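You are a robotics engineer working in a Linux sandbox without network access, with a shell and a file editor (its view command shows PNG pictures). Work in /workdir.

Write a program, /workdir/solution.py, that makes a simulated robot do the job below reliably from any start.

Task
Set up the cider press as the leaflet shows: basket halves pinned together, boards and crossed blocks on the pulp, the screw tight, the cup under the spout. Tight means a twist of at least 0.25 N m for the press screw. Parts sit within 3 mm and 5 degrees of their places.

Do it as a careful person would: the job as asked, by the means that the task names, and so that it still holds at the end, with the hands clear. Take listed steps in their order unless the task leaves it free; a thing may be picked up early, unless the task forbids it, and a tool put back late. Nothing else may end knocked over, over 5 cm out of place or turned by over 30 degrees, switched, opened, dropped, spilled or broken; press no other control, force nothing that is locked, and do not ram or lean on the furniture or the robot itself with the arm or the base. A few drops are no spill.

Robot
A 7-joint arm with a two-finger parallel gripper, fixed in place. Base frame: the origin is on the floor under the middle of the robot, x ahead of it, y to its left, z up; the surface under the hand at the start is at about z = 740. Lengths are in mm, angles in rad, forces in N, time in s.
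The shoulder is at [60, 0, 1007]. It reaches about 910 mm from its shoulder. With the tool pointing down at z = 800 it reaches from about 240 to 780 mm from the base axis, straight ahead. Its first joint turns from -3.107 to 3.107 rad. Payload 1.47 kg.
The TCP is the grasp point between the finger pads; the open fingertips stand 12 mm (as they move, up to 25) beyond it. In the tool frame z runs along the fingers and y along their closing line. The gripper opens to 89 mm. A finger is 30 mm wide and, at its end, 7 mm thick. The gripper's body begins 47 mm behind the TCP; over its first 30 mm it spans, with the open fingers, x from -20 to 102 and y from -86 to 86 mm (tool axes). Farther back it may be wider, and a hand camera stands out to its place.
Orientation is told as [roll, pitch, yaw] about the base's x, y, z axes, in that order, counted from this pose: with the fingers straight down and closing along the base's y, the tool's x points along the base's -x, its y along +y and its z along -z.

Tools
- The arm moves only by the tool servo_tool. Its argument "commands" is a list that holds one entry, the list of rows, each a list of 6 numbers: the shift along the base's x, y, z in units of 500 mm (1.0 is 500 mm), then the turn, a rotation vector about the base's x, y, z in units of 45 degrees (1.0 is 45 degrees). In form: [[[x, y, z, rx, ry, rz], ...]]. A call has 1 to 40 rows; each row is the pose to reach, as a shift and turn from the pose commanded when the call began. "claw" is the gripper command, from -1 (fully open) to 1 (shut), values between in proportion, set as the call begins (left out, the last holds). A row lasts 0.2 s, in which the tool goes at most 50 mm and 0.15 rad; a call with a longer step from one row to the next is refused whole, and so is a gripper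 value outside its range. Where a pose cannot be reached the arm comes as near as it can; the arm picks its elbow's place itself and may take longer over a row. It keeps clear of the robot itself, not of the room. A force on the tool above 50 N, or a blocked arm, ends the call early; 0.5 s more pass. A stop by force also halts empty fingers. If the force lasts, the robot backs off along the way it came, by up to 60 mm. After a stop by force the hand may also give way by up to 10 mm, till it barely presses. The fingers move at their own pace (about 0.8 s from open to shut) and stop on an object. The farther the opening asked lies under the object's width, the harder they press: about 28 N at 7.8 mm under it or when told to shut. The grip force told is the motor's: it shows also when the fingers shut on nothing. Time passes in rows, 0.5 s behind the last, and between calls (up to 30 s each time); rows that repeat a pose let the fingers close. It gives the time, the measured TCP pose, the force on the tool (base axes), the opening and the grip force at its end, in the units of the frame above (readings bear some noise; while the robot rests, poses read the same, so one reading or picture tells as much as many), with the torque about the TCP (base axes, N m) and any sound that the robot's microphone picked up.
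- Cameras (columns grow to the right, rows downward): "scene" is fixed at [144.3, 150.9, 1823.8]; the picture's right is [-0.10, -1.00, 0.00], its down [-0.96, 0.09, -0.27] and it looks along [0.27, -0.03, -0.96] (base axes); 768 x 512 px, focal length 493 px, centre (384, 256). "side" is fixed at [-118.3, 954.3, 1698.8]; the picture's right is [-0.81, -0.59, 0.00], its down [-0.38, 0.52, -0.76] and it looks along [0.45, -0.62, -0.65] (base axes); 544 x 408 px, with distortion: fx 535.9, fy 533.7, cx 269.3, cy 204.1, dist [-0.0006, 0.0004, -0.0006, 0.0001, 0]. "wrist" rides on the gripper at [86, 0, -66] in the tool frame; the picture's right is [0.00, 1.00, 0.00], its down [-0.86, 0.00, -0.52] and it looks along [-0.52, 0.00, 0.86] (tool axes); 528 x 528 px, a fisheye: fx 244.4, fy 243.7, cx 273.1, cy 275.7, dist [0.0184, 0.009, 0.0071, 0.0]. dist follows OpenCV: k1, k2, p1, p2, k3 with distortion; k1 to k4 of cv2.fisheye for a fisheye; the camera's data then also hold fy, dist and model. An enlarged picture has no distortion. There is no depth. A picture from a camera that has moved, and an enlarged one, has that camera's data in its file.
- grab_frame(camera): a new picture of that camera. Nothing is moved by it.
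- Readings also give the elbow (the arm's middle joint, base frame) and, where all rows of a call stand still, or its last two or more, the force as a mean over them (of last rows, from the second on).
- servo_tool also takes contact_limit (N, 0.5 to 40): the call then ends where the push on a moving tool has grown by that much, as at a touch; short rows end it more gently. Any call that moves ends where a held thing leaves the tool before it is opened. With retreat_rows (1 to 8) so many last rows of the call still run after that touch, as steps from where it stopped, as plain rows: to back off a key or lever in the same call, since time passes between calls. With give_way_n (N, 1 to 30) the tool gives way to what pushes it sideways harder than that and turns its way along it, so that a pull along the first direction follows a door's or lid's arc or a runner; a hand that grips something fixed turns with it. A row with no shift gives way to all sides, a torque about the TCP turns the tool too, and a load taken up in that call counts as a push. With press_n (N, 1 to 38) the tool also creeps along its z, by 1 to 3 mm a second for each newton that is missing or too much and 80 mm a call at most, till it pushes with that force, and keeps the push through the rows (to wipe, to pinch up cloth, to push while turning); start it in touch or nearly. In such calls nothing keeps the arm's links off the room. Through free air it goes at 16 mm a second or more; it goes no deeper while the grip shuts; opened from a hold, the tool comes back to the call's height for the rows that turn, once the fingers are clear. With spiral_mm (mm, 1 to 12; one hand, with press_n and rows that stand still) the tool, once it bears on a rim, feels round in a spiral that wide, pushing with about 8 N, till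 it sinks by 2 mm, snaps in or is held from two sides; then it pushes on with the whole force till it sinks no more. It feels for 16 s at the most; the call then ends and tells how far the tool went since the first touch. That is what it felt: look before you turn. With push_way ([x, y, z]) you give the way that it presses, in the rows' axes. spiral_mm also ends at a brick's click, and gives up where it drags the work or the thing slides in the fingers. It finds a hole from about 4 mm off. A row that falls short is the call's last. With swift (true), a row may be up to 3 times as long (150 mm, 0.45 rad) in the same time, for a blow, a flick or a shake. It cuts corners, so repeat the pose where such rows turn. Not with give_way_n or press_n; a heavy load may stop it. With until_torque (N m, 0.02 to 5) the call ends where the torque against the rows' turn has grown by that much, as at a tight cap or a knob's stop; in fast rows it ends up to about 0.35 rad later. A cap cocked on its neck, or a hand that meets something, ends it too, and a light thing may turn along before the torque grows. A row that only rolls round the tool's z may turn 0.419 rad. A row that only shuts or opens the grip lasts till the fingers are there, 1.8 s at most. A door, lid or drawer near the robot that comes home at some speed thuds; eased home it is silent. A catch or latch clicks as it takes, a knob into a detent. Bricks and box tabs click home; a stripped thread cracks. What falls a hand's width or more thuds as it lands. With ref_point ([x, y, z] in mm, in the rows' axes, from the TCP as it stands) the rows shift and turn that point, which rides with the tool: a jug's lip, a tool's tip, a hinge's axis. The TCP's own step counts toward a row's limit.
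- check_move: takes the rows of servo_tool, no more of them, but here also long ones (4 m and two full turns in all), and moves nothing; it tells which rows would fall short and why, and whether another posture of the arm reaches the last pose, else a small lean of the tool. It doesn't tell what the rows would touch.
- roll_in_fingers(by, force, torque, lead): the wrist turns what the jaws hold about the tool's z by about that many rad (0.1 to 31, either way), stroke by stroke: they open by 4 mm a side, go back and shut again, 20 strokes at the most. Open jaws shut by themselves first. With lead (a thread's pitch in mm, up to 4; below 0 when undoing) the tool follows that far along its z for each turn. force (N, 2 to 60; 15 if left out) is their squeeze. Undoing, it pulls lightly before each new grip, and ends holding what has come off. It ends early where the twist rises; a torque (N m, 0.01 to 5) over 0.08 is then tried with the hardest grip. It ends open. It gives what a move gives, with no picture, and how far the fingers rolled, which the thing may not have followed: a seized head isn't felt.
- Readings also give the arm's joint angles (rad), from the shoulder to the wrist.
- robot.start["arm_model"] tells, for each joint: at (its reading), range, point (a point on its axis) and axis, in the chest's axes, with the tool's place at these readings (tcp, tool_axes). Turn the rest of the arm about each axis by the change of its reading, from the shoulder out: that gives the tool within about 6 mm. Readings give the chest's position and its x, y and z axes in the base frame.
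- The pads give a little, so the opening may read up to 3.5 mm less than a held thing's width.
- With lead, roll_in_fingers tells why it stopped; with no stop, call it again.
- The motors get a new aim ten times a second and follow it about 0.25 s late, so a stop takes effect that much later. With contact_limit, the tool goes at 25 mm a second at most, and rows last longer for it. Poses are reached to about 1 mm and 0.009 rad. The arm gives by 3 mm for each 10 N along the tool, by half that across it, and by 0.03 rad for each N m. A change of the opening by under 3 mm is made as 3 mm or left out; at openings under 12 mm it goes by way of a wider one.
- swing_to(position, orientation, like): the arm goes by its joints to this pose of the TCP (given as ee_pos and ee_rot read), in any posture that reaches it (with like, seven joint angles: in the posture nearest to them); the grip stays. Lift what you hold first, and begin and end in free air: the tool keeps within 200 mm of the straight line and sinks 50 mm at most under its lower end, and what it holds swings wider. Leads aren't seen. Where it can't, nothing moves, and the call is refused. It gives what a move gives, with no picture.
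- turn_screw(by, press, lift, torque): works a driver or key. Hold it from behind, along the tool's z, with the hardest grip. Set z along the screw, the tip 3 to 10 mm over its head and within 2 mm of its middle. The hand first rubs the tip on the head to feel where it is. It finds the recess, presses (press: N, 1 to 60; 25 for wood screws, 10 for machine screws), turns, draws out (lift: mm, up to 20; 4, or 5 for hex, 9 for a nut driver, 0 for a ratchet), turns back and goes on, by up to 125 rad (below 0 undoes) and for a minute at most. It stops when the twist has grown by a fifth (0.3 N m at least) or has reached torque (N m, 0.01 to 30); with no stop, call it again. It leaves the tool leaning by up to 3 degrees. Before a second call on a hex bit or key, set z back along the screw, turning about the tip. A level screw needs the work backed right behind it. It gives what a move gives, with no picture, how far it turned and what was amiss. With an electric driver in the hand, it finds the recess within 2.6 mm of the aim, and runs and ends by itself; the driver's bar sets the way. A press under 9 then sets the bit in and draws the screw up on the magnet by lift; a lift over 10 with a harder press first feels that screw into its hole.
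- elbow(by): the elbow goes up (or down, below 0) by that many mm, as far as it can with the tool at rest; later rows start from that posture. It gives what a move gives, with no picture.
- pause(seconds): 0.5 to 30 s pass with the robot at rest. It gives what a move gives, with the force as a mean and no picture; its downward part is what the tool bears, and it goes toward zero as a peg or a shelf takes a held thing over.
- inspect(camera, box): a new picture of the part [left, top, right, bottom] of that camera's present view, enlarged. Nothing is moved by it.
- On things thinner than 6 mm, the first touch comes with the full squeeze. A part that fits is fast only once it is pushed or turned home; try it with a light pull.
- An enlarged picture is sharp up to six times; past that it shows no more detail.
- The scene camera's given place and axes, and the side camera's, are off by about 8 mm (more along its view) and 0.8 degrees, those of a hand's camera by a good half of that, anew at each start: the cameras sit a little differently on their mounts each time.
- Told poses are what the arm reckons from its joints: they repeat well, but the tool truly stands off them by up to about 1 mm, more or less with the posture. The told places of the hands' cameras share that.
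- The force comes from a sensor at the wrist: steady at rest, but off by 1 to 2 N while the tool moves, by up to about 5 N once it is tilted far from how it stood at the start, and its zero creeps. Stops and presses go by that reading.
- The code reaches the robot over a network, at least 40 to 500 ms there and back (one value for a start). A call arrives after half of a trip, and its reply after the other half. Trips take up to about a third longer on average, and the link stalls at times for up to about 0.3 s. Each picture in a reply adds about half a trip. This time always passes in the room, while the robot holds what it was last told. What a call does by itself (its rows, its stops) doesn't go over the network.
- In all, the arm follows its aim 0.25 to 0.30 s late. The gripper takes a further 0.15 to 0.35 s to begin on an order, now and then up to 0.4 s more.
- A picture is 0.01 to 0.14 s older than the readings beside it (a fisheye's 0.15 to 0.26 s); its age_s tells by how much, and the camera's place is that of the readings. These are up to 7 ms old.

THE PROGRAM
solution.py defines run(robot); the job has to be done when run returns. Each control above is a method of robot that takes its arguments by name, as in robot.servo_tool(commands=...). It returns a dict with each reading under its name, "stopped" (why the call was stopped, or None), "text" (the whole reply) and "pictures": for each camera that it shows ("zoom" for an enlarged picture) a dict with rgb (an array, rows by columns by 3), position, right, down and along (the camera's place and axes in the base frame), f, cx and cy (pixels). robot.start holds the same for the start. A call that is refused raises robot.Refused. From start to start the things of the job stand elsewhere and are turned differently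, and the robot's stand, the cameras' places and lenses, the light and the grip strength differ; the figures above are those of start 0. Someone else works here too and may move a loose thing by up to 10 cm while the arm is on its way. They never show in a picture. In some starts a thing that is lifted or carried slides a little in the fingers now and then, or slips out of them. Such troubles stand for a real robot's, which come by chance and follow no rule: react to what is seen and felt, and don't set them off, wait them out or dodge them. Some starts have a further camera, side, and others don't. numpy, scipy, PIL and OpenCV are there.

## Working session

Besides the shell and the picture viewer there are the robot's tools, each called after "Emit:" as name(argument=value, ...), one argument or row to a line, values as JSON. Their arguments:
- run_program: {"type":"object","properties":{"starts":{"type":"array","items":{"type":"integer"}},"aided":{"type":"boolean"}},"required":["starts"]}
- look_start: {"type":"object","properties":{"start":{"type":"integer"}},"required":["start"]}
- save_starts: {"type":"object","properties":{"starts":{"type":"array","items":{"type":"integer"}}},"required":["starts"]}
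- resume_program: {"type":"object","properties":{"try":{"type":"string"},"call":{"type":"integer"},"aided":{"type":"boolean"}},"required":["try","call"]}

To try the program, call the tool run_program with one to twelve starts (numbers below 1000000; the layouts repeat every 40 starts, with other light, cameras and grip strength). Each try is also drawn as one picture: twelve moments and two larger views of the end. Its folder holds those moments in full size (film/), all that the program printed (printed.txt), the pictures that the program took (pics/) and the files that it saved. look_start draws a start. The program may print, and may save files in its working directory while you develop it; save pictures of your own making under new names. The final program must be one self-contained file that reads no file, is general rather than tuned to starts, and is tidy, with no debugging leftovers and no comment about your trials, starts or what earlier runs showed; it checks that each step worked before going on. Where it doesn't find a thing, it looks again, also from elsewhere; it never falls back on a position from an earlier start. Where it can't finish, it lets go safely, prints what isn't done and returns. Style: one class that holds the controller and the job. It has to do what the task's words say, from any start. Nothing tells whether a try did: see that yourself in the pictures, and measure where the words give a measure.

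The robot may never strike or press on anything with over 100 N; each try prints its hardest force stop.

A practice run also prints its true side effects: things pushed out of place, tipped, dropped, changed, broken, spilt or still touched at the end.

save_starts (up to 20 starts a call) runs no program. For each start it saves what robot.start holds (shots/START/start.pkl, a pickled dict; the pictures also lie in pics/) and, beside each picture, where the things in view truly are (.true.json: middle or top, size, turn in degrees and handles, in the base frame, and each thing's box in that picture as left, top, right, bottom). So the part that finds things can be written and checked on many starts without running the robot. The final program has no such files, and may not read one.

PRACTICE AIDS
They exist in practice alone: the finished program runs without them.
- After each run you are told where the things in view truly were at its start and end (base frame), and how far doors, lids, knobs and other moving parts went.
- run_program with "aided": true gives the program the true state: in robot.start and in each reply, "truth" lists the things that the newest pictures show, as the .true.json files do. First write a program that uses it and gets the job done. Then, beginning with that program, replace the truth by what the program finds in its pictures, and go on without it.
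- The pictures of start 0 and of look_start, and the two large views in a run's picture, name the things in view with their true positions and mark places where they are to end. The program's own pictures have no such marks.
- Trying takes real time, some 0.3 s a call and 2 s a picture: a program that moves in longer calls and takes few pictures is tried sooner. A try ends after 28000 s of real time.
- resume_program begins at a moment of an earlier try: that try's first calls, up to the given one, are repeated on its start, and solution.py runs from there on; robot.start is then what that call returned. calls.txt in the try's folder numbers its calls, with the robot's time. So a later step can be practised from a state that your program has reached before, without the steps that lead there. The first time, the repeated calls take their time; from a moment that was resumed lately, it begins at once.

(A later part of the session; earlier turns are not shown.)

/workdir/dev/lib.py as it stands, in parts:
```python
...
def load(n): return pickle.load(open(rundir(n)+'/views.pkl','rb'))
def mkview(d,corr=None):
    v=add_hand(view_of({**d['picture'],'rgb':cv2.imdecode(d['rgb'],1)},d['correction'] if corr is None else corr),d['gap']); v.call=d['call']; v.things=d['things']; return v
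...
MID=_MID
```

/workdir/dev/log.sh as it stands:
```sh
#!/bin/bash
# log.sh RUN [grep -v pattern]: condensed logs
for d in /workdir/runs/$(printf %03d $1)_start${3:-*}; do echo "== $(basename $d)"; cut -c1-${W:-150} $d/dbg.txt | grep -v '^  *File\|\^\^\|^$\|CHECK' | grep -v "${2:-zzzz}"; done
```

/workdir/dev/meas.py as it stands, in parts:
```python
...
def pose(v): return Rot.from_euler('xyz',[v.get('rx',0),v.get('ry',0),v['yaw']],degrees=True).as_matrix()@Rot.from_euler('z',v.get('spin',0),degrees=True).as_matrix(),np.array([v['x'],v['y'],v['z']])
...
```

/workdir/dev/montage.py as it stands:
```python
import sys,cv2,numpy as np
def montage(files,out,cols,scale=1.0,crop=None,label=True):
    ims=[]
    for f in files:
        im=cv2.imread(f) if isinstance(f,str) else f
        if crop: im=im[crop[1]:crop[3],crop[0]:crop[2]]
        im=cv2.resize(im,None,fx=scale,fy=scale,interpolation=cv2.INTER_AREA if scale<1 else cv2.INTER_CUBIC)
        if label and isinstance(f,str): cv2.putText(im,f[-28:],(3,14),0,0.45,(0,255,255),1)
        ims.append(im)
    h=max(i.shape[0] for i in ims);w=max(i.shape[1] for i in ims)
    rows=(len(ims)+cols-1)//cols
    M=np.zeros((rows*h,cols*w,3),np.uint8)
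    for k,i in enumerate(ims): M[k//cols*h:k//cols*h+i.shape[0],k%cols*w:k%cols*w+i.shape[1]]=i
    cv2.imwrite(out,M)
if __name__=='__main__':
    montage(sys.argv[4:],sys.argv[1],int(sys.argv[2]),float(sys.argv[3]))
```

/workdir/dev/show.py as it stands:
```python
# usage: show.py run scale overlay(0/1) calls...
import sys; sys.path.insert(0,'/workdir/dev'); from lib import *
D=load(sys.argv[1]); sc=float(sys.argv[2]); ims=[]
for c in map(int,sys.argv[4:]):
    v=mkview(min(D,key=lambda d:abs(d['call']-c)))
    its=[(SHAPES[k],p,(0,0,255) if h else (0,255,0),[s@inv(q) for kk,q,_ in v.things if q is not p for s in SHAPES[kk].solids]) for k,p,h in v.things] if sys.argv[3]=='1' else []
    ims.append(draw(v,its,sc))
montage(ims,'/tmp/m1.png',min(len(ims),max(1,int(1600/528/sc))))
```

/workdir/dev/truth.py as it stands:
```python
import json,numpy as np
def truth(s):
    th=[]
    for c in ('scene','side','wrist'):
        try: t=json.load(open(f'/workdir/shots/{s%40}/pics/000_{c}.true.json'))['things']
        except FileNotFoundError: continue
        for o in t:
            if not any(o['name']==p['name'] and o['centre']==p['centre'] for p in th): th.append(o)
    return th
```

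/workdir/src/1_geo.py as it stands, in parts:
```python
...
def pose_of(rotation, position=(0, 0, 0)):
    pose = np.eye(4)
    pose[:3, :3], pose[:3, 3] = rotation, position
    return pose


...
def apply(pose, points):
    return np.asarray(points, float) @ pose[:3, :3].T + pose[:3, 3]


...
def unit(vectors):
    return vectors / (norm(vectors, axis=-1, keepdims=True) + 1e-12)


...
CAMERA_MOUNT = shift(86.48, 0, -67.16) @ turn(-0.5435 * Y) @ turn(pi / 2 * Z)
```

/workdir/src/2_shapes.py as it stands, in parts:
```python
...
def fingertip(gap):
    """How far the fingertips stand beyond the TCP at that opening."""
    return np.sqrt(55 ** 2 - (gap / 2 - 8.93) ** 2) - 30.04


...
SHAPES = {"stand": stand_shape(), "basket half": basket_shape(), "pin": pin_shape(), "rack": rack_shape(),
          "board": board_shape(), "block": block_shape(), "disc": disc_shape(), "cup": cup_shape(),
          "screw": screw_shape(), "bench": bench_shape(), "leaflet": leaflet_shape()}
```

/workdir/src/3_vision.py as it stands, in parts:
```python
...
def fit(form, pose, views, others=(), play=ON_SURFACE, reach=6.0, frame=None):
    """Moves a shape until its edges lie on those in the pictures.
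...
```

View /tmp/m1.png

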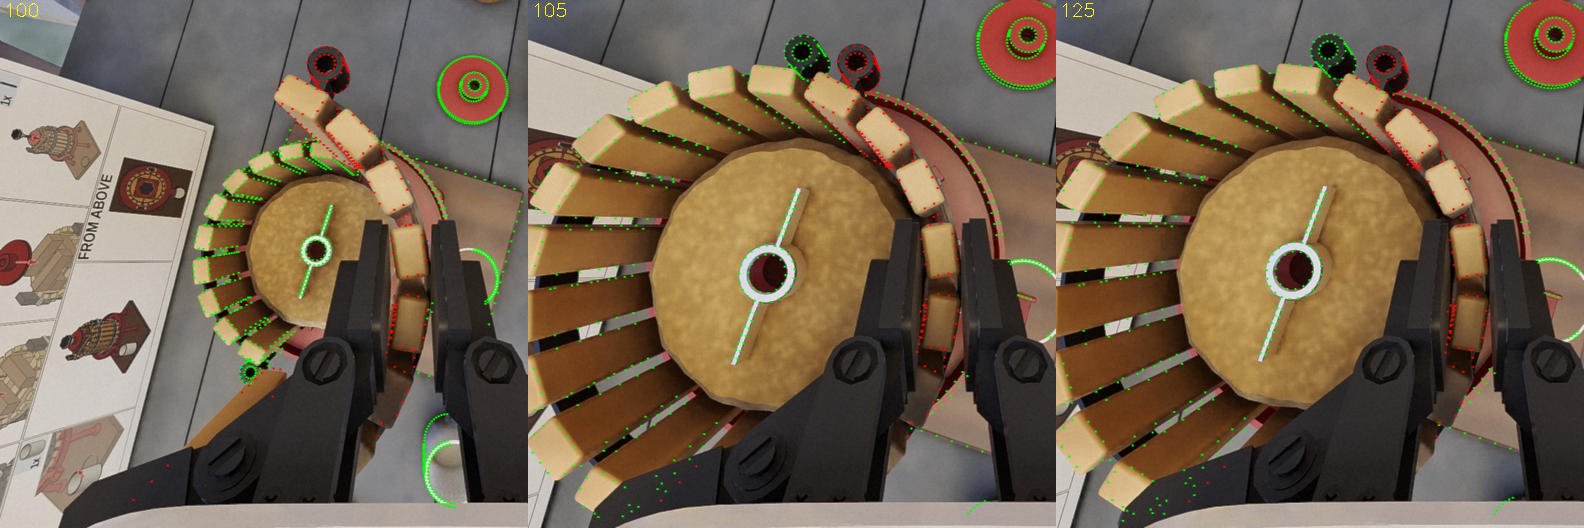

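```bash
cd /workdir; cat dev/lib.py; grep -n "IN_FINGERS\|AT_JOINT\|ON_SURFACE\|ANYHOW" src/3_vision.py; sed -n '/^def fit/,/^def /p' src/3_vision.py; python3 - <<'EOF1'
import pickle
v=pickle.load(open('/workdir/runs/024_start12/views.pkl','rb'))
x=[a for a in v if a['call']==105][0]
print([o for o in x['truth'] if o['name']=='basket half'])
EOF1
ls runs | grep -v "^00\|^01[0-7]" | tr '\n' ' '
```

```text
import sys,pickle,time,glob; sys.path.insert(0,'/workdir/dev')
for _f in sorted(glob.glob('/workdir/src/[1-5]_*.py'))+['/workdir/dev/hook.py']: exec(compile(open(_f).read(),_f,'exec'))
from truth import truth
from montage import montage
def dbg(*a):
    if VERBOSE: print(*[round(float(x), 2) if isinstance(x, (float, np.floating)) else x for x in a])
VERBOSE=True
def checkpoint(job): pass
def cand(*a): pass
NAMES=_NAMES
def true_pose(o):
    k=NAMES.get(o['name']); c=o['centre']; y=radians(o['yaw'])
    off={'stand':(-90,30,84.5),'basket half':(90,38.5,55),'board':(90,31,13),'block':(0,0,10),'disc':(0,0,9),'pin':(0,0,2),'cup':(0,0,26),'rack':(0,0,20),'screw':(0,0,61.5)}[k]
    return k,shift(*c)@turn((y+radians(off[0]))*Z)@shift(-off[1],0,-off[2])
def add_hand(v,gap):
    tool=v.told@inv(CAMERA_MOUNT); h=hand_shape(round(gap)); v.hand=moved(tool,h).solids; v.hand_corners=[apply(tool,c) for c in h.boxes]
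    return v
def rundir(n):
    a,_,b=str(n).partition('_'); return glob.glob(f'/workdir/runs/{int(a):03d}_'+(f'start{b}' if b else '*'))[0]
def load(n): return pickle.load(open(rundir(n)+'/views.pkl','rb'))
def mkview(d,corr=None):
    v=add_hand(view_of({**d['picture'],'rgb':cv2.imdecode(d['rgb'],1)},d['correction'] if corr is None else corr),d['gap']); v.call=d['call']; v.things=d['things']; return v
def draw(v,items,scale=1,rgb=None):
    im=np.clip(v.image**2-10,0,255).astype(np.uint8)[:,:,::-1]; im=cv2.resize(im,None,fx=scale,fy=scale,interpolation=cv2.INTER_CUBIC).copy()
    for form,pose,col,*oth in items:
        e=visible_edges(v,form,pose,oth[0] if oth else [])
        for p in (project(v,apply(pose,e[:,:3]))+.5)*scale-.5: cv2.circle(im,(int(p[0]*16),int(p[1]*16)),8,col,-1,cv2.LINE_AA,4)
    if hasattr(v,'call'): cv2.putText(im,str(v.call),(3,16),0,0.6,(0,255,255),1)
    return im
def state(n,c=None):
    S=pickle.load(open(rundir(n)+'/states.pkl','rb')); job=CiderPress.__new__(CiderPress); job.__dict__.update(pickle.loads(S[c or max(S)])[0]); return job
MID=_MID
4:ON_SURFACE = np.array([30, 30, 0.02, 5e-5, 5e-5, 0.5])
5:AT_JOINT = np.array([5, 5, 0.02, 5e-5, 5e-5, 0.003])
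6:IN_FINGERS = np.array([0.7, 0.3, 10, 0.01, 0.1, 0.01])
7:ANYHOW = np.array([30, 30, 30, 0.3, 0.3, 0.3])
164:def fit(form, pose, views, others=(), play=ON_SURFACE, reach=6.0, frame=None):
def fit(form, pose, views, others=(), play=ON_SURFACE, reach=6.0, frame=None):
    """Moves a shape until its edges lie on those in the pictures.

    play tells how freely it may shift along and turn about the axes of frame (level and through
    its middle, if not given). The result's quality, from 0 to 1, tells how well edges and colours match.
    """
    others = list(others)
    if frame is None:
        frame = shift(*apply(pose, form.edges[:, :3].mean(axis=0)))
    start, drift = inv(frame) @ pose, np.zeros(6)
    for stage, width in enumerate((1.6 * reach, max(reach / 3, 1.5), max(reach / 6, 1.5), 1.2, 1.0)):
        if stage < 2:
            seen = [(view, visible_edges(view, form, pose, others)) for view in views]
            seen = [(view, edges) for view, edges in seen if len(edges)]
            if sum(len(edges) for _, edges in seen) < 16:
                return Record(pose=pose, quality=0.0, edges=0.0, colour=0.0, alone=0.0, count=0)
        scans = [scan(view, edges, pose, width) for view, edges in seen]
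        if stage == 0:
            drift += best_twist(scans, frame, play, reach)
        else:
            offsets, weights = np.hstack([nearest_edges(s) for s in scans])
            rows = np.vstack([leverage(s, frame) for s in scans])
            tolerance = scans[0].offsets[-1] / 3
            drift += solve(rows, offsets, weights, play, drift, tolerance)
        pose = frame @ twist(drift) @ start
    edges = np.mean(weights * (np.abs(offsets) < 1.7 * tolerance))
    colour, alone = colour_match(form, pose, views, others)
    return Record(pose=pose, quality=edges * (0.7 + 0.3 * colour), edges=edges, colour=colour, alone=alone,
                  count=len(weights))


def colour_match(form, pose, views, others):
[{'name': 'basket half', 'centre': [491.0, 549.0, 879.0], 'size': [180.0, 71.0, 110.0], 'yaw': -51.0, 'tilt': 0, 'foot_top_z': [824.0, 934.0]}, {'name': 'basket half', 'centre': [432.0, 503.0, 886.0], 'size': [180.0, 71.0, 110.0], 'yaw': 129.0, 'tilt': 2, 'foot_top_z': [830.0, 942.0]}]
018_start0 018_start5 019_start0 019_start1 019_start2 019_start5 020_start0 020_start1 020_start2 020_start3 020_start4 020_start5 020_start6 020_start8 021_start0 021_start10 021_start3 021_start4 021_start5 021_start6 021_start8 021_start9 022_start16 022_start2 022_start22 022_start31 022_start5 022_start9 023_start11 023_start7 024_start12 024_start14 024_start25 024_start27 024_start32 024_start39 
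```

```bash
cd /workdir; export OMP_NUM_THREADS=1; cat > /tmp/sag.py <<'EOF1'
import sys; sys.path.insert(0,'/workdir/dev')
from lib import *
import os
def job(r):
    V=load(r); out=[]; prev=False; n=0
    for i,d in enumerate(V):
        h=[t for t in d['things'] if t[2] and t[0]=='basket half']
        if not h: prev=False; continue
        if not prev:
            d0=V[i-1]; v0=mkview(d0); tool0=v0.told@inv(CAMERA_MOUNT); n=0
            v=mkview(d); tool=v.told@inv(CAMERA_MOUNT); inhand=inv(tool)@h[0][1]
            p0=tool0@inhand
            def fh(v,tool,pose,play):
                closing=tool[:3,1]; across=unit(np.cross(closing,Z))
                frame=pose_of(np.c_[across,closing,np.cross(across,closing)],apply(tool,[0,0,fingertip(14)-7]))
                return fit(SHAPES['basket half'],pose,[v],(),np.array(play),6,frame)
            plays=([0.7,0.3,10,0.01,0.1,0.01],[0.7,0.3,10,0.05,0.1,0.02])
            bias=[inv(fh(v0,tool0,p0,p).pose)@p0 for p in plays]
            def tr(d,pose):
                c=apply(pose,MID['basket half']); return min([o for o in d['truth'] if o['name']=='basket half'],key=lambda o:norm(o['centre']-c))
            c0=apply(inv(p0),tr(d0,p0)['centre'])
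        prev=True; n+=1
        if n not in (1,3): continue
        v=mkview(d); tool=v.told@inv(CAMERA_MOUNT); pose=tool@inhand
        if v.f<300: continue
        o=tr(d,pose); dc=apply(inv(pose),o['centre'])-c0
        g=inv(inhand)[:3,3]; a=np.degrees(np.arctan2(g[1],g[0])); rad=unit(g*[1,1,0]); lean=np.degrees(np.arccos(-inv(inhand)[2,2]))
        s=f"{r} {d['call']} a{a:4.0f} lean{lean:3.0f} true tilt {o['tilt']} out {dc@rad:4.1f} dz {dc[2]:4.1f} |"
        for p,b in zip(plays,bias):
            q=inv(pose)@fh(v,tool,pose,p).pose@b
            s+=f" ctr {(apply(q,MID['basket half'])-MID['basket half'])@rad:4.1f} sag {-np.degrees(q[:3,2]@rad):4.1f} |"
        out.append(s)
    return out
from multiprocessing import Pool
runs=[d[:3].lstrip('0')+'_'+d[9:] for d in sorted(os.listdir('/workdir/runs')) if d[:3] in('021','023','024')]
for o in Pool(4).map(job,runs): print('\n'.join(o[:4]))
EOF1
nproc; python3 /tmp/sag.py
```

```text
1multiprocessing.pool.RemoteTraceback: 
"""
Traceback (most recent call last):
  File "/tmp/sag.py", line 25, in job
    if v.f<300: continue
       ^^^
AttributeError: 'types.SimpleNamespace' object has no attribute 'f'
"""

The above exception was the direct cause of the following exception:

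Traceback (most recent call last):
  File "/tmp/sag.py", line 36, in <module>
    for o in Pool(4).map(job,runs): print('\n'.join(o[:4]))
             ~~~~~~~~~~~^^^^^^^^^^
AttributeError: 'types.SimpleNamespace' object has no attribute 'f'
```

```bash
cd /workdir; export OMP_NUM_THREADS=1; sed -i "s/if v.f<300: continue/if d['picture']['f']<300: continue/" /tmp/sag.py; python3 /tmp/sag.py; python3 -c "import os; print(os.cpu_count())"
```

```text
21_0 54 a   0 lean  0 true tilt 0 out -0.3 dz -0.0 | ctr  0.1 sag  0.1 | ctr  0.1 sag  0.0 |
21_0 57 a   0 lean  0 true tilt 0 out -0.7 dz -0.3 | ctr  0.2 sag  0.2 | ctr -0.1 sag -0.1 |
21_0 82 a   0 lean  0 true tilt 0 out -0.3 dz -3.9 | ctr -0.0 sag  0.0 | ctr  0.1 sag  0.2 |
21_0 85 a   0 lean  0 true tilt 0 out -0.3 dz -3.9 | ctr -0.0 sag  0.1 | ctr -0.1 sag  0.0 |
21_10 113 a -55 lean 15 true tilt 1 out -0.3 dz -0.8 | ctr -0.1 sag -0.2 | ctr -0.2 sag -0.4 |
21_10 116 a -55 lean 15 true tilt 1 out -0.4 dz -0.4 | ctr -0.1 sag -0.2 | ctr -0.3 sag -0.5 |
21_10 136 a  -3 lean 15 true tilt 2 out  0.5 dz -2.0 | ctr -0.2 sag -0.2 | ctr -0.3 sag -0.3 |
21_3 48 a -56 lean 15 true tilt 1 out  0.7 dz  0.6 | ctr -0.1 sag -0.1 | ctr  0.4 sag  0.4 |
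21_3 51 a -56 lean 15 true tilt 1 out  0.6 dz  0.9 | ctr -0.1 sag -0.2 | ctr  0.3 sag  0.3 |
21_4 77 a   3 lean 15 true tilt 1 out -0.3 dz  0.1 | ctr  0.1 sag  0.0 | ctr  0.0 sag  0.1 |
21_4 80 a   3 lean 15 true tilt 1 out  0.1 dz  1.0 | ctr  0.2 sag  0.1 | ctr -0.8 sag -0.8 |
21_4 100 a  -0 lean  0 true tilt 0 out -0.4 dz -0.2 | ctr -0.1 sag -0.0 | ctr  0.1 sag  0.2 |
21_4 103 a  -0 lean  0 true tilt 0 out -0.4 dz -0.2 | ctr -0.0 sag -0.0 | ctr  0.0 sag  0.1 |
21_5 52 a   0 lean  0 true tilt 0 out -0.7 dz -0.3 | ctr  0.1 sag  0.1 | ctr  0.1 sag  0.2 |
21_5 55 a   0 lean  0 true tilt 0 out -0.3 dz  0.1 | ctr  0.2 sag  0.1 | ctr  0.1 sag -0.0 |
21_5 78 a   0 lean  0 true tilt 0 out  2.1 dz -0.3 | ctr  0.0 sag -0.0 | ctr  0.0 sag -0.0 |
21_5 81 a   0 lean  0 true tilt 0 out  1.2 dz  0.6 | ctr  0.0 sag -0.1 | ctr  0.0 sag -0.1 |

21_8 52 a  38 lean 15 true tilt 0 out -0.0 dz  0.7 | ctr -0.0 sag -0.0 | ctr  0.0 sag -0.0 |
21_8 55 a  38 lean 15 true tilt 1 out -0.3 dz  0.1 | ctr  0.0 sag -0.0 | ctr -0.4 sag -0.5 |
21_8 75 a   6 lean 30 true tilt 1 out  0.1 dz  0.1 | ctr -0.1 sag -0.1 | ctr -0.2 sag -0.2 |
21_8 78 a   6 lean 30 true tilt 1 out -0.5 dz  0.9 | ctr -0.0 sag -0.1 | ctr  0.6 sag  0.7 |
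21_9 92 a -60 lean 30 true tilt 1 out -0.9 dz  0.4 | ctr -0.1 sag -0.1 | ctr -0.1 sag -0.1 |
21_9 95 a -60 lean 30 true tilt 0 out -1.5 dz  0.8 | ctr  0.2 sag  0.3 | ctr  0.0 sag  0.1 |
21_9 122 a  38 lean 15 true tilt 1 out -0.5 dz -0.4 | ctr  0.3 sag  0.3 | ctr  0.6 sag  0.8 |
21_9 125 a  38 lean 15 true tilt 1 out -0.1 dz  0.5 | ctr  0.1 sag  0.1 | ctr  0.6 sag  0.7 |
23_11 166 a -17 lean  1 true tilt 0 out -0.5 dz -0.4 | ctr  0.0 sag  0.1 | ctr  0.0 sag  0.1 |
23_11 169 a -17 lean  1 true tilt 0 out -0.5 dz -0.3 | ctr  0.1 sag  0.1 | ctr  0.1 sag  0.1 |
23_11 190 a -17 lean  0 true tilt 1 out  1.0 dz -0.5 | ctr -0.0 sag -0.0 | ctr -0.0 sag  0.1 |
23_11 193 a -17 lean  0 true tilt 0 out  1.1 dz -0.3 | ctr  0.1 sag  0.1 | ctr  0.1 sag  0.2 |
23_7 75 a  12 lean 40 true tilt 2 out  0.2 dz  0.1 | ctr -0.0 sag  0.0 | ctr  0.2 sag  0.4 |
23_7 78 a  12 lean 40 true tilt 3 out -0.3 dz -0.7 | ctr -0.4 sag -0.2 | ctr -0.6 sag -0.2 |
23_7 136 a  29 lean 30 true tilt 1 out  0.5 dz -0.8 | ctr -0.1 sag  0.1 | ctr -0.3 sag -0.2 |
23_7 139 a  29 lean 30 true tilt 1 out  0.5 dz -0.8 | ctr  0.4 sag  0.4 | ctr  0.2 sag  0.4 |
24_12 54 a -57 lean 30 true tilt 0 out  0.1 dz -0.1 | ctr -0.3 sag -0.5 | ctr -0.4 sag -0.6 |
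24_12 57 a -57 lean 30 true tilt 0 out  0.3 dz  0.6 | ctr  0.1 sag  0.1 | ctr  0.2 sag  0.2 |
24_12 100 a  12 lean 40 true tilt 1 out -0.9 dz -0.7 | ctr -0.2 sag -0.1 | ctr -0.4 sag -0.3 |
24_12 103 a  12 lean 40 true tilt 1 out -0.6 dz -0.3 | ctr -0.0 sag  0.1 | ctr -0.5 sag -0.5 |
24_14 53 a -20 lean 15 true tilt 1 out  0.1 dz  0.6 | ctr  0.1 sag  0.0 | ctr  0.3 sag  0.3 |
24_14 56 a -20 lean 15 true tilt 0 out  0.2 dz  0.4 | ctr  0.1 sag -0.0 | ctr  0.3 sag  0.2 |
24_25 78 a   5 lean 30 true tilt 1 out -1.3 dz  0.4 | ctr -0.1 sag -0.1 | ctr -0.6 sag -0.6 |
24_25 81 a   5 lean 30 true tilt 1 out -1.0 dz  0.5 | ctr -0.2 sag -0.1 | ctr -0.6 sag -0.5 |
24_25 104 a -21 lean 15 true tilt 1 out  0.1 dz  0.7 | ctr  0.1 sag  0.1 | ctr  0.0 sag  0.0 |
24_25 107 a -21 lean 15 true tilt 1 out -0.0 dz  0.8 | ctr  0.2 sag  0.2 | ctr -0.5 sag -0.7 |
24_27 144 a -57 lean 30 true tilt 1 out -0.5 dz -0.2 | ctr -0.1 sag -0.2 | ctr -0.1 sag -0.2 |
24_27 147 a -57 lean 30 true tilt 1 out -1.0 dz  0.2 | ctr -0.0 sag -0.0 | ctr -0.0 sag -0.0 |
24_27 204 a -12 lean 50 true tilt 3 out -2.3 dz -3.2 | ctr -0.5 sag -0.0 | ctr -0.1 sag  0.5 |
24_27 207 a -12 lean 50 true tilt 6 out -4.9 dz -0.9 | ctr  0.1 sag  0.2 | ctr -4.9 sag -4.9 |
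24_32 117 a -17 lean  0 true tilt 0 out  0.1 dz  0.0 | ctr  0.0 sag -0.0 | ctr  0.0 sag -0.0 |
24_32 120 a -17 lean  0 true tilt 0 out -0.0 dz -0.4 | ctr  0.1 sag  0.1 | ctr  0.1 sag  0.1 |

2
```

```bash
cd /workdir; W=150 dev/log.sh 24 'track\|held\|bias\|half 0\|cand\|joints\|doubt' 25 | sed -n '8,62p'
```

```text
 65 grip basket half [66.8 4.9 113.1 | -23.5 23.5 87.8] 24 1.28 to [-0.2 0.0 84.0 | 0.0 0.0 0.0] 
 79    press 0.92 336 [0.8 -1.0 0.0 | -0.0 -0.0 -0.1]
 83    short -0.1 [-0.1 -0.3  1.8] E(-2.4 -0.5 0.1) z83.9
 90    press 0.9 388 [-0.4 -0.8 0.0 | -0.0 -0.0 0.1]
 91    press 0.94 389 [-0.0 0.2 -0.0 | 0.0 0.0 0.0]
 91 grip basket half [62.8 -23.1 111.9 | 14.1 10.3 -107.0] 24 1.2 to [0.2 0.0 84.0 | 0.0 0.0 180.0] 
105    press 0.85 213 [0.2 -0.3 0.0 | -0.0 0.0 0.2]
109    short 0.1 [ 0.  -0.3 -0.8] E(-0.2 -0.4 -0.9) z84.1
116    press 0.81 334 [-0.5 -1.0 0.0 | -0.0 -0.0 0.1]
117    press 0.89 334 [-0.3 -0.1 -0.0 | 0.0 0.0 0.0]
117 grip pin [0.0 19.5 44.2 | -31.3 -31.3 -86.0] 22 4.01 to [0.0 -83.0 182.0 | 0.0 0.0 90.0] 
136    press 0.8 159 [-1.0 0.4 -0.0 | 0.0 -0.0 -0.4]
139    eyes [  0.48 -12.91   0.  ] [-1.3   8.95  0.  ]
145    short 0.0 [1.3 0.5 2.4] E(3.5 0.7 0.0) z182.0
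150    press 0.79 340 [-0.4 -0.5 0.0 | -0.0 -0.0 0.1]
151    press 0.86 335 [-0.2 0.4 0.0 | 0.0 0.0 0.0]
151    review pin 0.68 132 [-0.2 3.2 -0.0 | -0.0 0.0 -2.2] E(-0.6 0.2 -0.0) z182.0
151 grip pin [0.0 0.0 40.4 | -0.0 -0.0 -90.0] 22 1.05 to [0.0 83.0 182.0 | 0.0 0.0 90.0] 
165    press 0.84 205 [0.2 -0.2 0.0 | 0.0 0.0 -0.1]
168    eyes [  0.84 -10.77   0.  ] [ 0.74 11.18 -0.  ]
172    stop stopped in row 10: the force on the tool changed b of 12 [0.0 0.0 -6.4 | 0.2 -0.0 0.1] [-0.2 -0.3  0.8]
173    short -0.0 [-0.2 -0.3  0.8] E(-1.5 0.4 -0.0) z182.0
178    press 0.75 334 [-0.1 -0.9 0.0 | -0.0 -0.0 0.1]
179    press 0.84 336 [0.1 -0.0 0.0 | 0.0 0.0 0.0]
179    review pin 0.69 134 [-0.1 0.4 -0.0 | -0.0 -0.0 0.6] E(-1.1 0.2 -0.0) z182.0
179    review pin 0.8 132 [1.4 1.6 -0.0 | 0.0 0.0 1.0] E(0.3 -0.8 -0.0) z182.0
179 grip board [30.0 -0.0 38.6 | 0.0 -0.0 90.0] 24 2.07 to [-0.4 0.0 159.0 | 0.0 0.0 180.0] 
191    SLIP at [ 595.   -1. 1031.] gap 0.0
191    TEXT heard: thud
191 SETBACK the board has slipped out
196    novel [33.27  6.49  6.32  6.15  5.77  2.27] [587. -23.] [1089. -328.] [-16. 709.] [ 39. 759.]
205    identify board 4 [587. -24.   6.] 0.87 973 [545.9 -64.9 740.4 | -0.1 -0.4 -3.3] E(-0.2 0.3 0.6) z0.4
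205 missing []
207    press 0.83 336 [-0.3 -0.7 0.0 | -0.0 -0.0 0.1]
208    press 0.85 333 [-0.0 0.1 0.0 | 0.0 0.0 0.0]
208    review pin 0.68 134 [0.0 0.0 -0.0 | -0.0 0.0 0.1] E(-1.1 0.2 -0.0) z182.0
208    review pin 0.85 132 [0.1 -0.0 -0.0 | -0.0 -0.0 -0.3] E(0.2 -0.9 -0.0) z182.0
208 grip board [30.0 -5.8 41.7 | 11.8 11.8 -89.4] 24 2.36 to [-0.4 0.0 159.0 | 0.0 0.0 180.0] 
224    press 0.82 111 [0.5 -0.2 0.0 | -0.0 -0.0 -0.1]
228    short 0.0 [ 0.6 -0.3  1.7] E(-0.1 -0.6 -0.0) z159.0
233    press 0.75 318 [-0.5 -0.7 0.0 | -0.0 0.0 0.1]
234    press 0.85 314 [-0.3 0.0 -0.0 | 0.0 0.0 0.0]
234    review pin 0.81 132 [-0.8 -0.0 -0.0 | 0.0 0.0 2.6] E(0.2 -0.1 -0.0) z182.0
234    review board 0.91 195 [-0.2 0.3 -0.0 | -0.0 0.0 0.2] E(-1.4 -0.3 -0.0) z159.0
234 grip board [30.0 5.8 41.7 | -11.8 11.8 89.4] 24 2.54 to [0.4 0.0 159.0 | 0.0 0.0 0.0] 
249    press 0.91 173 [0.5 -0.5 -0.0 | 0.0 -0.0 -0.1]
253    short -0.2 [-0.1 -0.1  2. ] E(-0.7 -0.2 -0.2) z158.7
260    press 0.82 310 [-0.5 -0.8 0.0 | -0.0 0.0 0.0]
261    press 0.85 303 [-0.2 -0.0 -0.0 | -0.0 0.0 0.0]
261    review board 0.98 191 [1.3 -0.0 -0.0 | 0.0 -0.0 -0.1] E(-1.0 -0.2 -0.0) z159.0
261    review board 0.96 195 [-0.1 0.0 -0.0 | -0.0 0.0 -0.1] E(-1.4 -0.3 -0.0) z159.0
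261 grip block [-0.0 -0.0 27.4 | 0.0 -0.0 90.0] 32 2.03 to [0.0 -26.0 185.0 | 0.0 0.0 90.0] 
277    press 0.87 138 [-0.4 -0.6 0.0 | -0.0 0.0 0.0]
281    short 0.2 [ 0.3 -0.6  1.1] E(-0.8 -0.0 0.1) z185.1
286    press 0.8 296 [-0.2 -0.8 0.0 | -0.0 -0.0 0.0]
```

```bash
cd /workdir; for s in 14 39 32; do W=130 dev/log.sh 24 'track\|held\|bias\|half 0\|cand\|joints\|doubt\|review\|press\|short\|eyes\|stop\|bench\|stand' $s; done; cat dev/plansim.py
```

```text
== 024_start14
 18 calibration [-0.89 -1.2   5.18] [-5.8   4.49 10.19] [0.99 0.88 0.98 0.85 0.96] [0.53 0.54 0.36 0.51 0.49]
 38 missing []
 38 grip basket half [62.8 -23.1 111.9 | 14.1 10.3 -107.0] 24 1.2 to [0.2 0.0 84.0 | 0.0 0.0 180.0] 
 66 grip basket half [66.8 2.9 111.9 | -11.8 11.8 89.4] 24 1.02 to [-0.2 0.0 84.0 | 0.0 0.0 0.0] 
 97 grip pin [0.0 0.0 40.4 | -0.0 -0.0 -90.0] 22 1.13 to [0.0 -83.0 182.0 | 0.0 0.0 90.0] 
126 grip pin [0.0 0.0 40.4 | -0.0 -0.0 -90.0] 22 1.05 to [0.0 83.0 182.0 | 0.0 0.0 90.0] 
155 grip board [30.0 0.0 38.6 | -0.0 -0.0 -90.0] 24 2.16 to [-0.4 0.0 159.0 | 0.0 0.0 180.0] 
180 grip board [30.0 -0.0 38.6 | 0.0 -0.0 90.0] 24 2.38 to [-0.4 0.0 159.0 | 0.0 0.0 180.0] NUDGE 2.4
200 grip board [30.0 -0.0 38.6 | 0.0 -0.0 90.0] 24 2.28 to [0.4 0.0 159.0 | 0.0 0.0 0.0] 
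227 grip board [30.0 -0.0 38.6 | 0.0 -0.0 90.0] 24 2.74 to [0.4 0.0 159.0 | 0.0 0.0 0.0] NUDGE 1.8
247 grip block [0.0 0.0 27.4 | -0.0 -0.0 -90.0] 32 1.97 to [0.0 -26.0 185.0 | 0.0 0.0 90.0] 
261    SLIP at [ 122.  566. 1030.] gap 0.0
261    TEXT heard: thud
261 SETBACK the block has slipped out
266    novel [31.88  5.45  4.03  3.4   3.29  3.11] [129. 582.] [967. 304.] [509. 427.] [254. 587.]
277    identify block 4 [128. 582.   6.] 0.82 432 [98.7 557.1 751.2 | -36.8 -84.5 -36.6] E(0.8 0.4 0.2) z11.2
277 missing []
280 grip block [-9.3 -0.0 20.6 | -116.8 0.0 137.0] 88.5 7.77 to [76.9 580.0 743.3 | 0.0 18.0 -0.0] 
336 SETBACK the block did not go down into its place
346 missing []
349 grip block [-14.1 0.0 21.6 | 115.6 -0.0 -137.9] 88.5 7.98 to [77.8 577.8 751.5 | -12.7 12.7 -0.0] 
368 SETBACK the block is not where it was
372    swing refused
378 missing []
383 grip block [-0.0 -5.2 30.5 | 11.8 11.8 -89.4] 32 2.62 to [0.0 -26.0 185.0 | 0.0 0.0 90.0] 
409 grip block [-0.0 -5.2 30.5 | 11.8 11.8 -89.4] 32 2.63 to [0.0 26.0 185.0 | 0.0 0.0 90.0] 
433 grip block [0.0 12.0 27.4 | -0.0 -0.0 -90.0] 32 2.76 to [26.0 0.0 205.0 | 0.0 0.0 0.0] 
457 grip block [0.0 12.0 27.4 | -0.0 -0.0 -90.0] 32 2.8 to [-26.0 0.0 205.0 | 0.0 0.0 0.0] 
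468    route 910.0 120 -12 59
486 grip disc [0.0 -0.0 32.0 | 0.0 -0.0 180.0] 42 1.69 to [0.0 0.0 225.0 | 0.0 0.0 0.0] 
510 grip screw [-11.7 3.0 76.4 | -96.3 12.0 137.6] 25 5.95 to [161.4 440.0 746.1 | 106.8 -13.3 -130.3] 
530 grip screw [-7.3 2.0 120.9 | -6.6 -49.7 -14.2] 63 1.81 to [0.0 0.0 162.0 | 0.0 0.0 0.0] 
531    route 740.0 120 -8 47
548    route 1030.0 120 -13 65
560    route 740.0 120 -12 43
568    screw 0.8 [-0.1 -0.5 161.1 | -0.0 0.0 59.0] E(0.8 0.8 0.6) z161.1
570    roll None 18.5 [448.7, 420.2, 1021.8]
571    roll the twist at the wrist rose to the torque asked for 7.0 [448.5, 420.0, 1018.8]
573    screw 0.86 [-0.2 -0.1 148.9 | -0.0 0.0 30.3] E(1.1 0.5 0.4) z148.9
579 grip cup [-12.0 -20.8 56.7 | -0.0 -0.0 -30.0] 19 1.9 to [135.0 0.0 16.0 | 0.0 0.0 0.0] 
600    route 1210.0 300 -15 77
603 END time 1225.4 real 1205 cpu 90
== 024_start39
 16 calibration [0.62 2.82 5.56] [ 3.15 -4.98  9.44] [0.95 0.63 0.89 0.93 0.97] [0.51 0.51 0.28 0.61 0.58]
 51 missing []
 51 grip screw [-17.9 10.3 36.6 | -23.1 -86.0 -23.8] 22 9.2 to [481.3 -260.0 746.1 | 98.1 -26.3 -119.6] 
 67    route 1210.0 300 -15 111
 76 grip basket half [66.8 -0.0 108.9 | 0.0 -0.0 90.0] 24 0.74 to [-0.2 0.0 84.0 | 0.0 0.0 0.0] 
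102 grip basket half [66.8 -0.0 108.9 | 0.0 -0.0 90.0] 24 0.74 to [0.2 0.0 84.0 | 0.0 0.0 180.0] 
126 grip pin [0.0 0.0 40.4 | -0.0 -0.0 -90.0] 22 1.37 to [0.0 -83.0 182.0 | 0.0 0.0 90.0] 
159 grip pin [0.0 0.0 40.4 | -0.0 -0.0 -90.0] 22 1.08 to [0.0 83.0 182.0 | 0.0 0.0 90.0] 
190 grip board [30.0 -0.0 38.6 | 0.0 -0.0 90.0] 24 2.07 to [-0.4 0.0 159.0 | 0.0 0.0 180.0] 
215 grip board [30.0 -0.0 38.6 | 0.0 -0.0 90.0] 24 2.37 to [-0.4 0.0 159.0 | 0.0 0.0 180.0] NUDGE 2.1
235 grip board [33.3 -0.0 33.2 | 23.5 -0.0 178.5] 89 6.21 to [589.1 -200.0 740.0 | 0.0 0.0 0.0] 
241 SETBACK the board is not where it was
247 missing []
252 grip board [30.0 -0.0 38.6 | 0.0 -0.0 90.0] 24 2.27 to [0.4 0.0 159.0 | 0.0 0.0 0.0] 
279 grip block [-0.0 -0.0 27.4 | 0.0 -0.0 90.0] 32 1.96 to [0.0 -26.0 185.0 | 0.0 0.0 90.0] 
307 grip block [-0.0 -0.0 27.4 | 0.0 -0.0 90.0] 32 2.11 to [0.0 26.0 185.0 | 0.0 0.0 90.0] 
335 grip block [0.0 5.2 30.5 | -11.8 11.8 89.4] 32 2.56 to [26.0 0.0 205.0 | 0.0 0.0 0.0] 
361 grip block [-0.0 -5.2 30.5 | 11.8 11.8 -89.4] 32 2.56 to [-26.0 0.0 205.0 | 0.0 0.0 0.0] 
389 grip disc [0.0 -0.0 32.0 | 0.0 -0.0 120.0] 42 1.76 to [0.0 0.0 225.0 | 0.0 0.0 0.0] 
401    SLIP at [ 458. -102. 1032.] gap 0.0
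401    TEXT heard: thud
401 SETBACK the disc has slipped out
406    novel [24.46 16.3   7.84  7.64  4.34  3.99] [455. -88.] [1033. -340.] [1033.  -38.] [1013. -180.]
419    identify disc 4 [455. -89.   6.] 0.94 891 [453.3 -119.0 740.0 | -0.1 -0.1 -29.2] E(0.3 1.0 0.0) z0.0
419 missing []
422 grip disc [-0.0 -5.6 35.1 | 11.8 11.8 -89.4] 42 2.03 to [0.0 0.0 225.0 | 0.0 0.0 0.0] 
452 grip screw [-6.8 5.2 119.5 | -19.6 -57.8 -33.9] 63 2.5 to [0.0 0.0 162.0 | 0.0 0.0 0.0] 
474    route 740.0 120 -11 51
482    screw 0.84 [0.1 -0.3 161.6 | -0.0 0.0 30.5] E(0.7 0.6 1.1) z161.6
484    roll None 18.5 [502.3, 76.9, 1021.7]
485    roll the twist at the wrist rose to the torque asked for 7.17 [502.2, 76.9, 1019.2]
487    screw 0.82 [0.2 -0.3 149.0 | 0.0 -0.0 -9.6] E(0.7 0.6 0.5) z149.0
491 grip cup [20.8 12.0 56.7 | -0.0 -0.0 -60.0] 19 2.11 to [135.0 0.0 16.0 | 0.0 0.0 0.0] 
513    route 1210.0 300 -15 73
518 END time 1019.2 real 1000 cpu 64
== 024_start32
 13 calibration [-2.06  1.3   3.58] [-6.07  6.12 -2.83] [0.94 0.87 0.91 0.91 0.94] [0.42 0.62 0.73 0.66 0.52]
 39 missing []
 39 grip basket half [62.8 -23.1 111.9 | 14.1 10.3 -107.0] 24 1.2 to [-0.2 0.0 84.0 | 0.0 0.0 0.0] 
 71 grip basket half [66.8 -0.0 108.9 | 0.0 -0.0 90.0] 24 0.74 to [0.2 0.0 84.0 | 0.0 0.0 180.0] 
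 83    SLIP at [ 616.  -24. 1107.] gap 0.0
 83    TEXT heard: thud
 83 SETBACK the basket half has slipped out
 88    novel [72.6  34.17 12.04 10.65  7.28  3.06] [730. -47.] [ 727. -230.] [ 67. 730.] [172. 730.]
101    identify basket half 4 [731. -48.   6.] 0.78 1812 [709.2 -91.7 740.5 | 0.0 0.0 164.6] E(0.1 0.6 0.5) z0.5
101 missing []
104 grip basket half [63.7 -20.3 108.9 | 0.0 -0.0 72.3] 24 0.93 to [0.2 0.0 84.0 | 0.0 0.0 180.0] 
128 grip pin [0.0 19.5 44.2 | -31.3 -31.3 -86.0] 22 3.93 to [0.0 83.0 182.0 | 0.0 0.0 90.0] 
158 grip pin [0.0 0.0 40.4 | -0.0 -0.0 -90.0] 22 1.04 to [0.0 -83.0 182.0 | 0.0 0.0 90.0] 
187 grip board [30.0 -0.0 38.6 | 0.0 -0.0 90.0] 24 2.07 to [-0.4 0.0 159.0 | 0.0 0.0 180.0] 
211 grip board [30.0 -0.0 38.6 | 0.0 -0.0 90.0] 24 2.25 to [0.4 0.0 159.0 | 0.0 0.0 0.0] 
237 grip block [0.0 0.0 27.4 | -0.0 -0.0 -90.0] 32 1.97 to [0.0 26.0 185.0 | 0.0 0.0 90.0] 
263 grip block [0.0 0.0 27.4 | -0.0 -0.0 -90.0] 32 2.1 to [0.0 -26.0 185.0 | 0.0 0.0 90.0] 
289 grip block [-0.0 -0.0 27.4 | 0.0 -0.0 90.0] 32 3.16 to [-26.0 0.0 205.0 | 0.0 0.0 0.0] 
315 grip block [0.0 5.2 30.5 | -11.8 11.8 89.4] 32 2.65 to [26.0 0.0 205.0 | 0.0 0.0 0.0] 
343 grip disc [2.8 4.9 35.1 | -15.7 -9.1 -119.2] 42 2.64 to [0.0 0.0 225.0 | 0.0 0.0 0.0] 
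354    route 1210.0 300 -22 98
367 grip screw [0.0 0.0 124.9 | -0.0 -0.0 -90.0] 68 1.05 to [0.0 0.0 162.0 | 0.0 0.0 0.0] 
378    route 970.0 120 -13 50
395    screw 0.88 [0.2 -0.2 161.1 | -0.0 0.0 29.8] E(0.0 0.3 0.6) z161.1
397    roll None 18.33 [530.1, 123.0, 1021.2]
398    roll the twist at the wrist rose to the torque asked for 7.17 [530.2, 123.4, 1017.7]
400    screw 0.87 [0.2 0.1 148.8 | 0.0 -0.0 -9.5] E(0.0 0.5 0.3) z148.8
404 SETBACK no grip was found for the cup
405 missing []
408 SETBACK no grip was found for the cup
409 missing []
412 SETBACK no grip was found for the cup
413 missing []
416 SETBACK no grip was found for the cup
417 missing []
420 SETBACK no grip was found for the cup
421 missing []
424 SETBACK no grip was found for the cup
426 END time 1133.6 real 1388 cpu 431
import sys; sys.path.insert(0,'/workdir/dev'); import lib; from lib import *
lib.VERBOSE=False
W=pickle.load(open('/workdir/dev/worlds.pkl','rb'))
def world(s):
    st=pickle.load(open(f'/workdir/shots/{s}/start.pkl','rb')); job=CiderPress(Record(start=st)); w=W[s]
    job.stand=Record(kind='stand',pose=w['stand'],seated=True); job.furniture=job.furniture+w['furniture'][2:]; job.bench=w['bench']
    job.things=[Record(kind=k,pose=p,seated=False) for k,p in w['things']]
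    return job
def lean(t): return round(np.degrees(np.arccos(min(1,-t[2,2]))))
def why(job,t,spots):
    import collections
    names=['floor','col','wall','leaf','leaf2','stand']+[x.kind for x in job.things]; G=grips_of(t); obs=job.obstacles()
    tools=[t.pose@g.tool for g in G]; j,s=job.inverse([shift(*job.way_out(t)[-1])@a if b==35 else a@shift(z=-b) for a in tools for b in(0,35,70)]); j=j.reshape(-1,3,7); ok=np.isfinite(s.reshape(-1,3).max(axis=1))
    R=[(job.room(j[k],G[k].opening,obs).min(axis=0),k) for k in np.flatnonzero(ok)]; R.sort(key=lambda r:-r[0].min()); good=[k for r,k in R if r.min()>.3]
    msg=f'   {t.kind} r={norm(t.pose[:2,3]-[60,0]):.0f} grips {len(G)} reach {ok.sum()} free {len(good)} '
    if not good: return msg+str([(lean(G[k].tool),{n:round(v) for n,v in zip(names,r) if v<.3}) for r,k in R[:4]])
    names=['floor','col','wall','leaf','leaf2','stand']+[x.kind for x in job.things if x is not t]; obs=job.obstacles(t); n=SYMMETRY[t.kind]; P=[]
    for sp in spots:
        pr=[(k,turn(2*pi*i/n*Z)) for k in good for i in range(n)]; ways=[(0,0,0),*WAY_IN[t.kind]]
        j,s=job.inverse([job.stand.pose@shift(*w)@sp.pose@a@G[k].tool for k,a in pr for w in ways]); j=j.reshape(len(pr),-1,7); ok=np.isfinite(s.reshape(len(pr),-1).max(axis=1))
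        P+=[(job.room(j[i],G[pr[i][0]].width+7,obs).min(axis=0),pr[i][0]) for i in np.flatnonzero(ok)[:400]]
    P.sort(key=lambda r:-r[0].min())
    return msg+f'leans {sorted({lean(G[k].tool) for k in good})} put reach {len(P)} '+str([(lean(G[k].tool),{n:round(v) for n,v in zip(names,r) if v<.3}) for r,k in P[:3]])
def apply_plan(job,p,out):
    out.append((f'{p.thing.kind[:3]}{p.cost:.1f}/' if p.cost>3.2 or p.thing.kind=='screw' else '')+str(lean(p.grip.tool))+('' if p.spot else 'STAGE'))
    p.thing.pose=shift(z=-13.5*bool(p.spot and p.thing.kind=='screw'))@p.target
    if p.spot: p.spot.thing=p.thing
if __name__=='__main__':
  for s in (map(int,sys.argv[1:]) if len(sys.argv)>1 else range(40)):
    job=world(s); job.ahead=job.stand.pose[:3,0]*np.sign(job.stand.pose[:3,0]@(job.stand.pose[:3,3]-job.base)); job.open_air=job.stand.pose[:3,3]-100*job.ahead; job.mark_work_area(); out=[]; notes=[]; t0=time.time()
    job.plan_ahead()
    for t in job.in_the_way:
        p=job.stopover(t); out.append('early-'+t.kind)
        if np.isfinite(p.cost): apply_plan(job,p,out)
        else: out.append('FAIL')
    if job.nearer: job.stand.pose=job.nearer.pose; job.nearer=None; out.append('PULL')
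    for kind,spots in job.steps:
        for it in range(5):
            loose=job.loose(kind); free=[p for p in spots if p.thing is None]
            if not free or not loose: break
            try: apply_plan(job,job.choose(kind,free),out)
            except Setback:
                out.append(kind[:3].upper()+':XXX'); notes.append(why(job,loose[0],free)); loose[0].pose=job.stand.pose@free[0].pose; loose[0].seated=True; free[0].thing=loose[0]
    print(s,' '.join(out),f't{time.time()-t0:.0f}',*['\n'+n for n in notes],flush=True)
```

```bash
cd /workdir; export OMP_NUM_THREADS=1; awk '$1>=280 && $1<=380' runs/024_start14/dbg.txt | grep -v "CHECK" | cut -c1-140 | awk 'NR<18 || NR>42'; python3 dev/show.py 24_14 1 1 291 295 299 364 2>&1 | tail -3
```

```text
280    press 0.82 295 [-0.3 0.2 0.0 | 0.0 -0.0 -0.0]
280    review board 0.88 191 [0.0 -0.1 -0.0 | -0.0 -0.0 0.1] E(1.2 0.9 0.0) z159.0
280    review board 0.87 195 [-0.2 0.1 -0.0 | -0.0 0.0 -0.2] E(0.8 -0.4 0.0) z159.0
280 grip block [-9.3 -0.0 20.6 | -116.8 0.0 137.0] 88.5 7.77 to [76.9 580.0 743.3 | 0.0 18.0 -0.0] 
288    track block 0.98 1.0 101 [-0.0 0.2 -1.1 | -0.3 -0.0 0.0]
290    track block 1.0 1.0 101 [0.0 -0.3 -0.4 | 0.3 -0.0 -0.0]
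293    track block 0.96 0.94 101 [0.3 0.4 0.1 | 0.3 -0.9 0.2]
293    bias 84.0 [0.0 -0.0 0.0 | -0.0 -0.1 -0.0] E(0.1 0.6 -0.4) z10.4 
296    held 1.0 1.0 101 [-0.7 -0.0 0.6 | 0.0 -0.8 -0.0] 84.0 T(-0.9 0.1 -0.5) M(-0.9 -0.0 0.5) tilt 161/19
298    held 0.99 1.0 101 [0.2 0.0 -0.1 | 0.0 0.2 -0.0] 84.0 T(-1.3 0.2 0.2) M(-0.6 0.0 0.4) tilt 162/18
299    stop stopped in row 6: the force on the tool changed by of 8 [4.3 -0.2 -3.5 | 0.2 -0.2 -0.0] [ 0.2 -0.3  1.5]
300    held 0.99 1.0 101 [0.3 0.0 -0.2 | -0.0 0.0 -0.0] 84.0 T(-0.4 -0.1 -0.2) M(-0.5 -0.0 0.3) tilt 162/18
300    short 4.9 [ 0.2 -0.3  1.5] E(0.7 0.3 -1.3) z8.2
302    held 0.99 1.0 101 [0.2 -0.0 -0.1 | 0.0 0.2 -0.0] 84.0 T(-1.2 0.5 0.2) M(-0.7 -0.0 0.5) tilt 162/18
303    stop stopped in row 6: the force on the tool changed by of 8 [4.3 0.3 -3.2 | 0.2 -0.2 -0.1] [0.3 0.  0.7]
304    held 0.99 1.0 101 [0.3 -0.0 -0.1 | -0.0 0.0 0.0] 84.0 T(-1.5 -0.5 -0.3) M(-0.6 -0.0 0.4) tilt 162/18
304    short 4.9 [0.3 0.  0.7] E(1.2 -0.0 -0.3) z8.2
331    stop stopped in row 6: the force on the tool changed by of 8 [4.2 -0.3 -3.2 | 0.1 -0.2 0.3] [0.1 0.4 0.4]
332    held 1.0 1.0 101 [0.5 -0.0 -0.3 | -0.0 0.0 0.0] 84.0 T(-1.6 -0.1 -0.7) M(-0.4 -0.0 0.2) tilt 162/18
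332    short 4.8 [0.1 0.4 0.4] E(1.6 0.3 -0.3) z8.2
334    held 1.0 1.0 101 [0.3 -0.0 -0.2 | 0.0 0.1 -0.0] 84.0 T(-0.7 0.5 -0.5) M(-0.5 -0.0 0.3) tilt 162/18
335    stop stopped in row 6: the force on the tool changed by of 8 [4.0 0.7 -2.9 | 0.4 -0.4 -0.5] [-0.3  0.1  0.1]
336    held 0.99 1.0 101 [0.4 0.0 -0.3 | -0.0 0.0 -0.0] 84.0 T(-1.1 0.2 -0.6) M(-0.4 0.0 0.2) tilt 161/18
336    short 4.4 [-0.3  0.1  0.1] E(1.3 0.7 -0.8) z7.7
336 SETBACK the block did not go down into its place
339    held 1.0 0.95 101 [0.1 0.0 -0.3 | -0.0 0.6 -0.0] 84.0 T(0.9 -0.1 0.3) M(-0.6 0.0 0.3) tilt 91/88
341    held 0.98 0.95 101 [0.1 0.0 -0.3 | -0.0 0.6 -0.1] 84.0 T(0.3 -0.2 -0.3) M(-0.6 0.0 0.3) tilt 91/88
343    held 0.96 0.94 101 [0.3 0.0 -0.3 | -0.0 0.7 0.0] 84.0 T(0.8 -0.1 0.2) M(-0.4 -0.0 0.3) tilt 91/89
343    short -0.0 [-0.1 -0.3  1.3] E(-1.2 1.7 -0.4) z10.4
346 missing []
348    press 0.76 300 [-0.6 -0.6 0.0 | -0.0 -0.0 0.1]
349    press 0.81 295 [-0.2 0.2 0.0 | 0.0 -0.0 -0.0]
349    review board 0.87 191 [-0.0 0.0 0.0 | -0.0 -0.0 0.0] E(1.3 0.9 0.0) z159.0
349    review board 0.89 195 [0.1 -0.0 -0.0 | -0.0 0.0 0.1] E(0.9 -0.3 0.0) z159.0
349 grip block [-14.1 0.0 21.6 | 115.6 -0.0 -137.9] 88.5 7.98 to [77.8 577.8 751.5 | -12.7 12.7 -0.0] 
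353    track block 1.0 1.0 101 [0.0 0.2 1.2 | -0.4 -0.0 0.0]
355    track block 0.99 1.0 101 [0.0 -0.0 -0.0 | 0.5 -0.0 -0.0]
358    track block 0.98 0.98 101 [-0.1 0.1 -0.8 | -0.6 -0.2 -0.1]
358    bias 84.0 [-0.0 0.0 0.0 | 0.0 0.0 -0.0] E(0.4 1.6 -0.3) z10.5 
361    held 0.99 1.0 101 [-0.2 0.0 0.3 | -0.0 -0.6 0.0] 84.0 T(-1.1 -0.9 -0.4) M(-0.4 0.0 0.2) tilt 161/19
363    held 0.99 1.0 101 [-0.1 0.0 0.3 | -0.0 -0.5 0.1] 84.0 T(-1.2 -1.2 -1.1) M(-0.3 -0.0 0.2) tilt 161/18
365    held 0.99 1.0 101 [0.0 0.0 0.2 | 0.0 -0.7 0.0] 84.0 T(-1.8 -1.2 -0.5) M(-0.2 0.0 0.1) tilt 161/19
365    short 0.5 [ 0.2 -1.1  3.6] E(1.2 0.3 0.4) z11.9
368    track block 0.33 1.0 101 [-6.7 -1.0 -1.8 | 1.1 1.1 -4.8]
368 SETBACK the block is not where it was
372    swing refused
374    joints [-0.72  0.52  1.59 -0.   -1.04 -0.    0.55]
377    doubt cup 0.94 0.97 253 [-0.3 -0.4 0.7 | 0.0 -0.0 -0.0] E(1.3 0.3 0.0) z0.0
378 missing []
```

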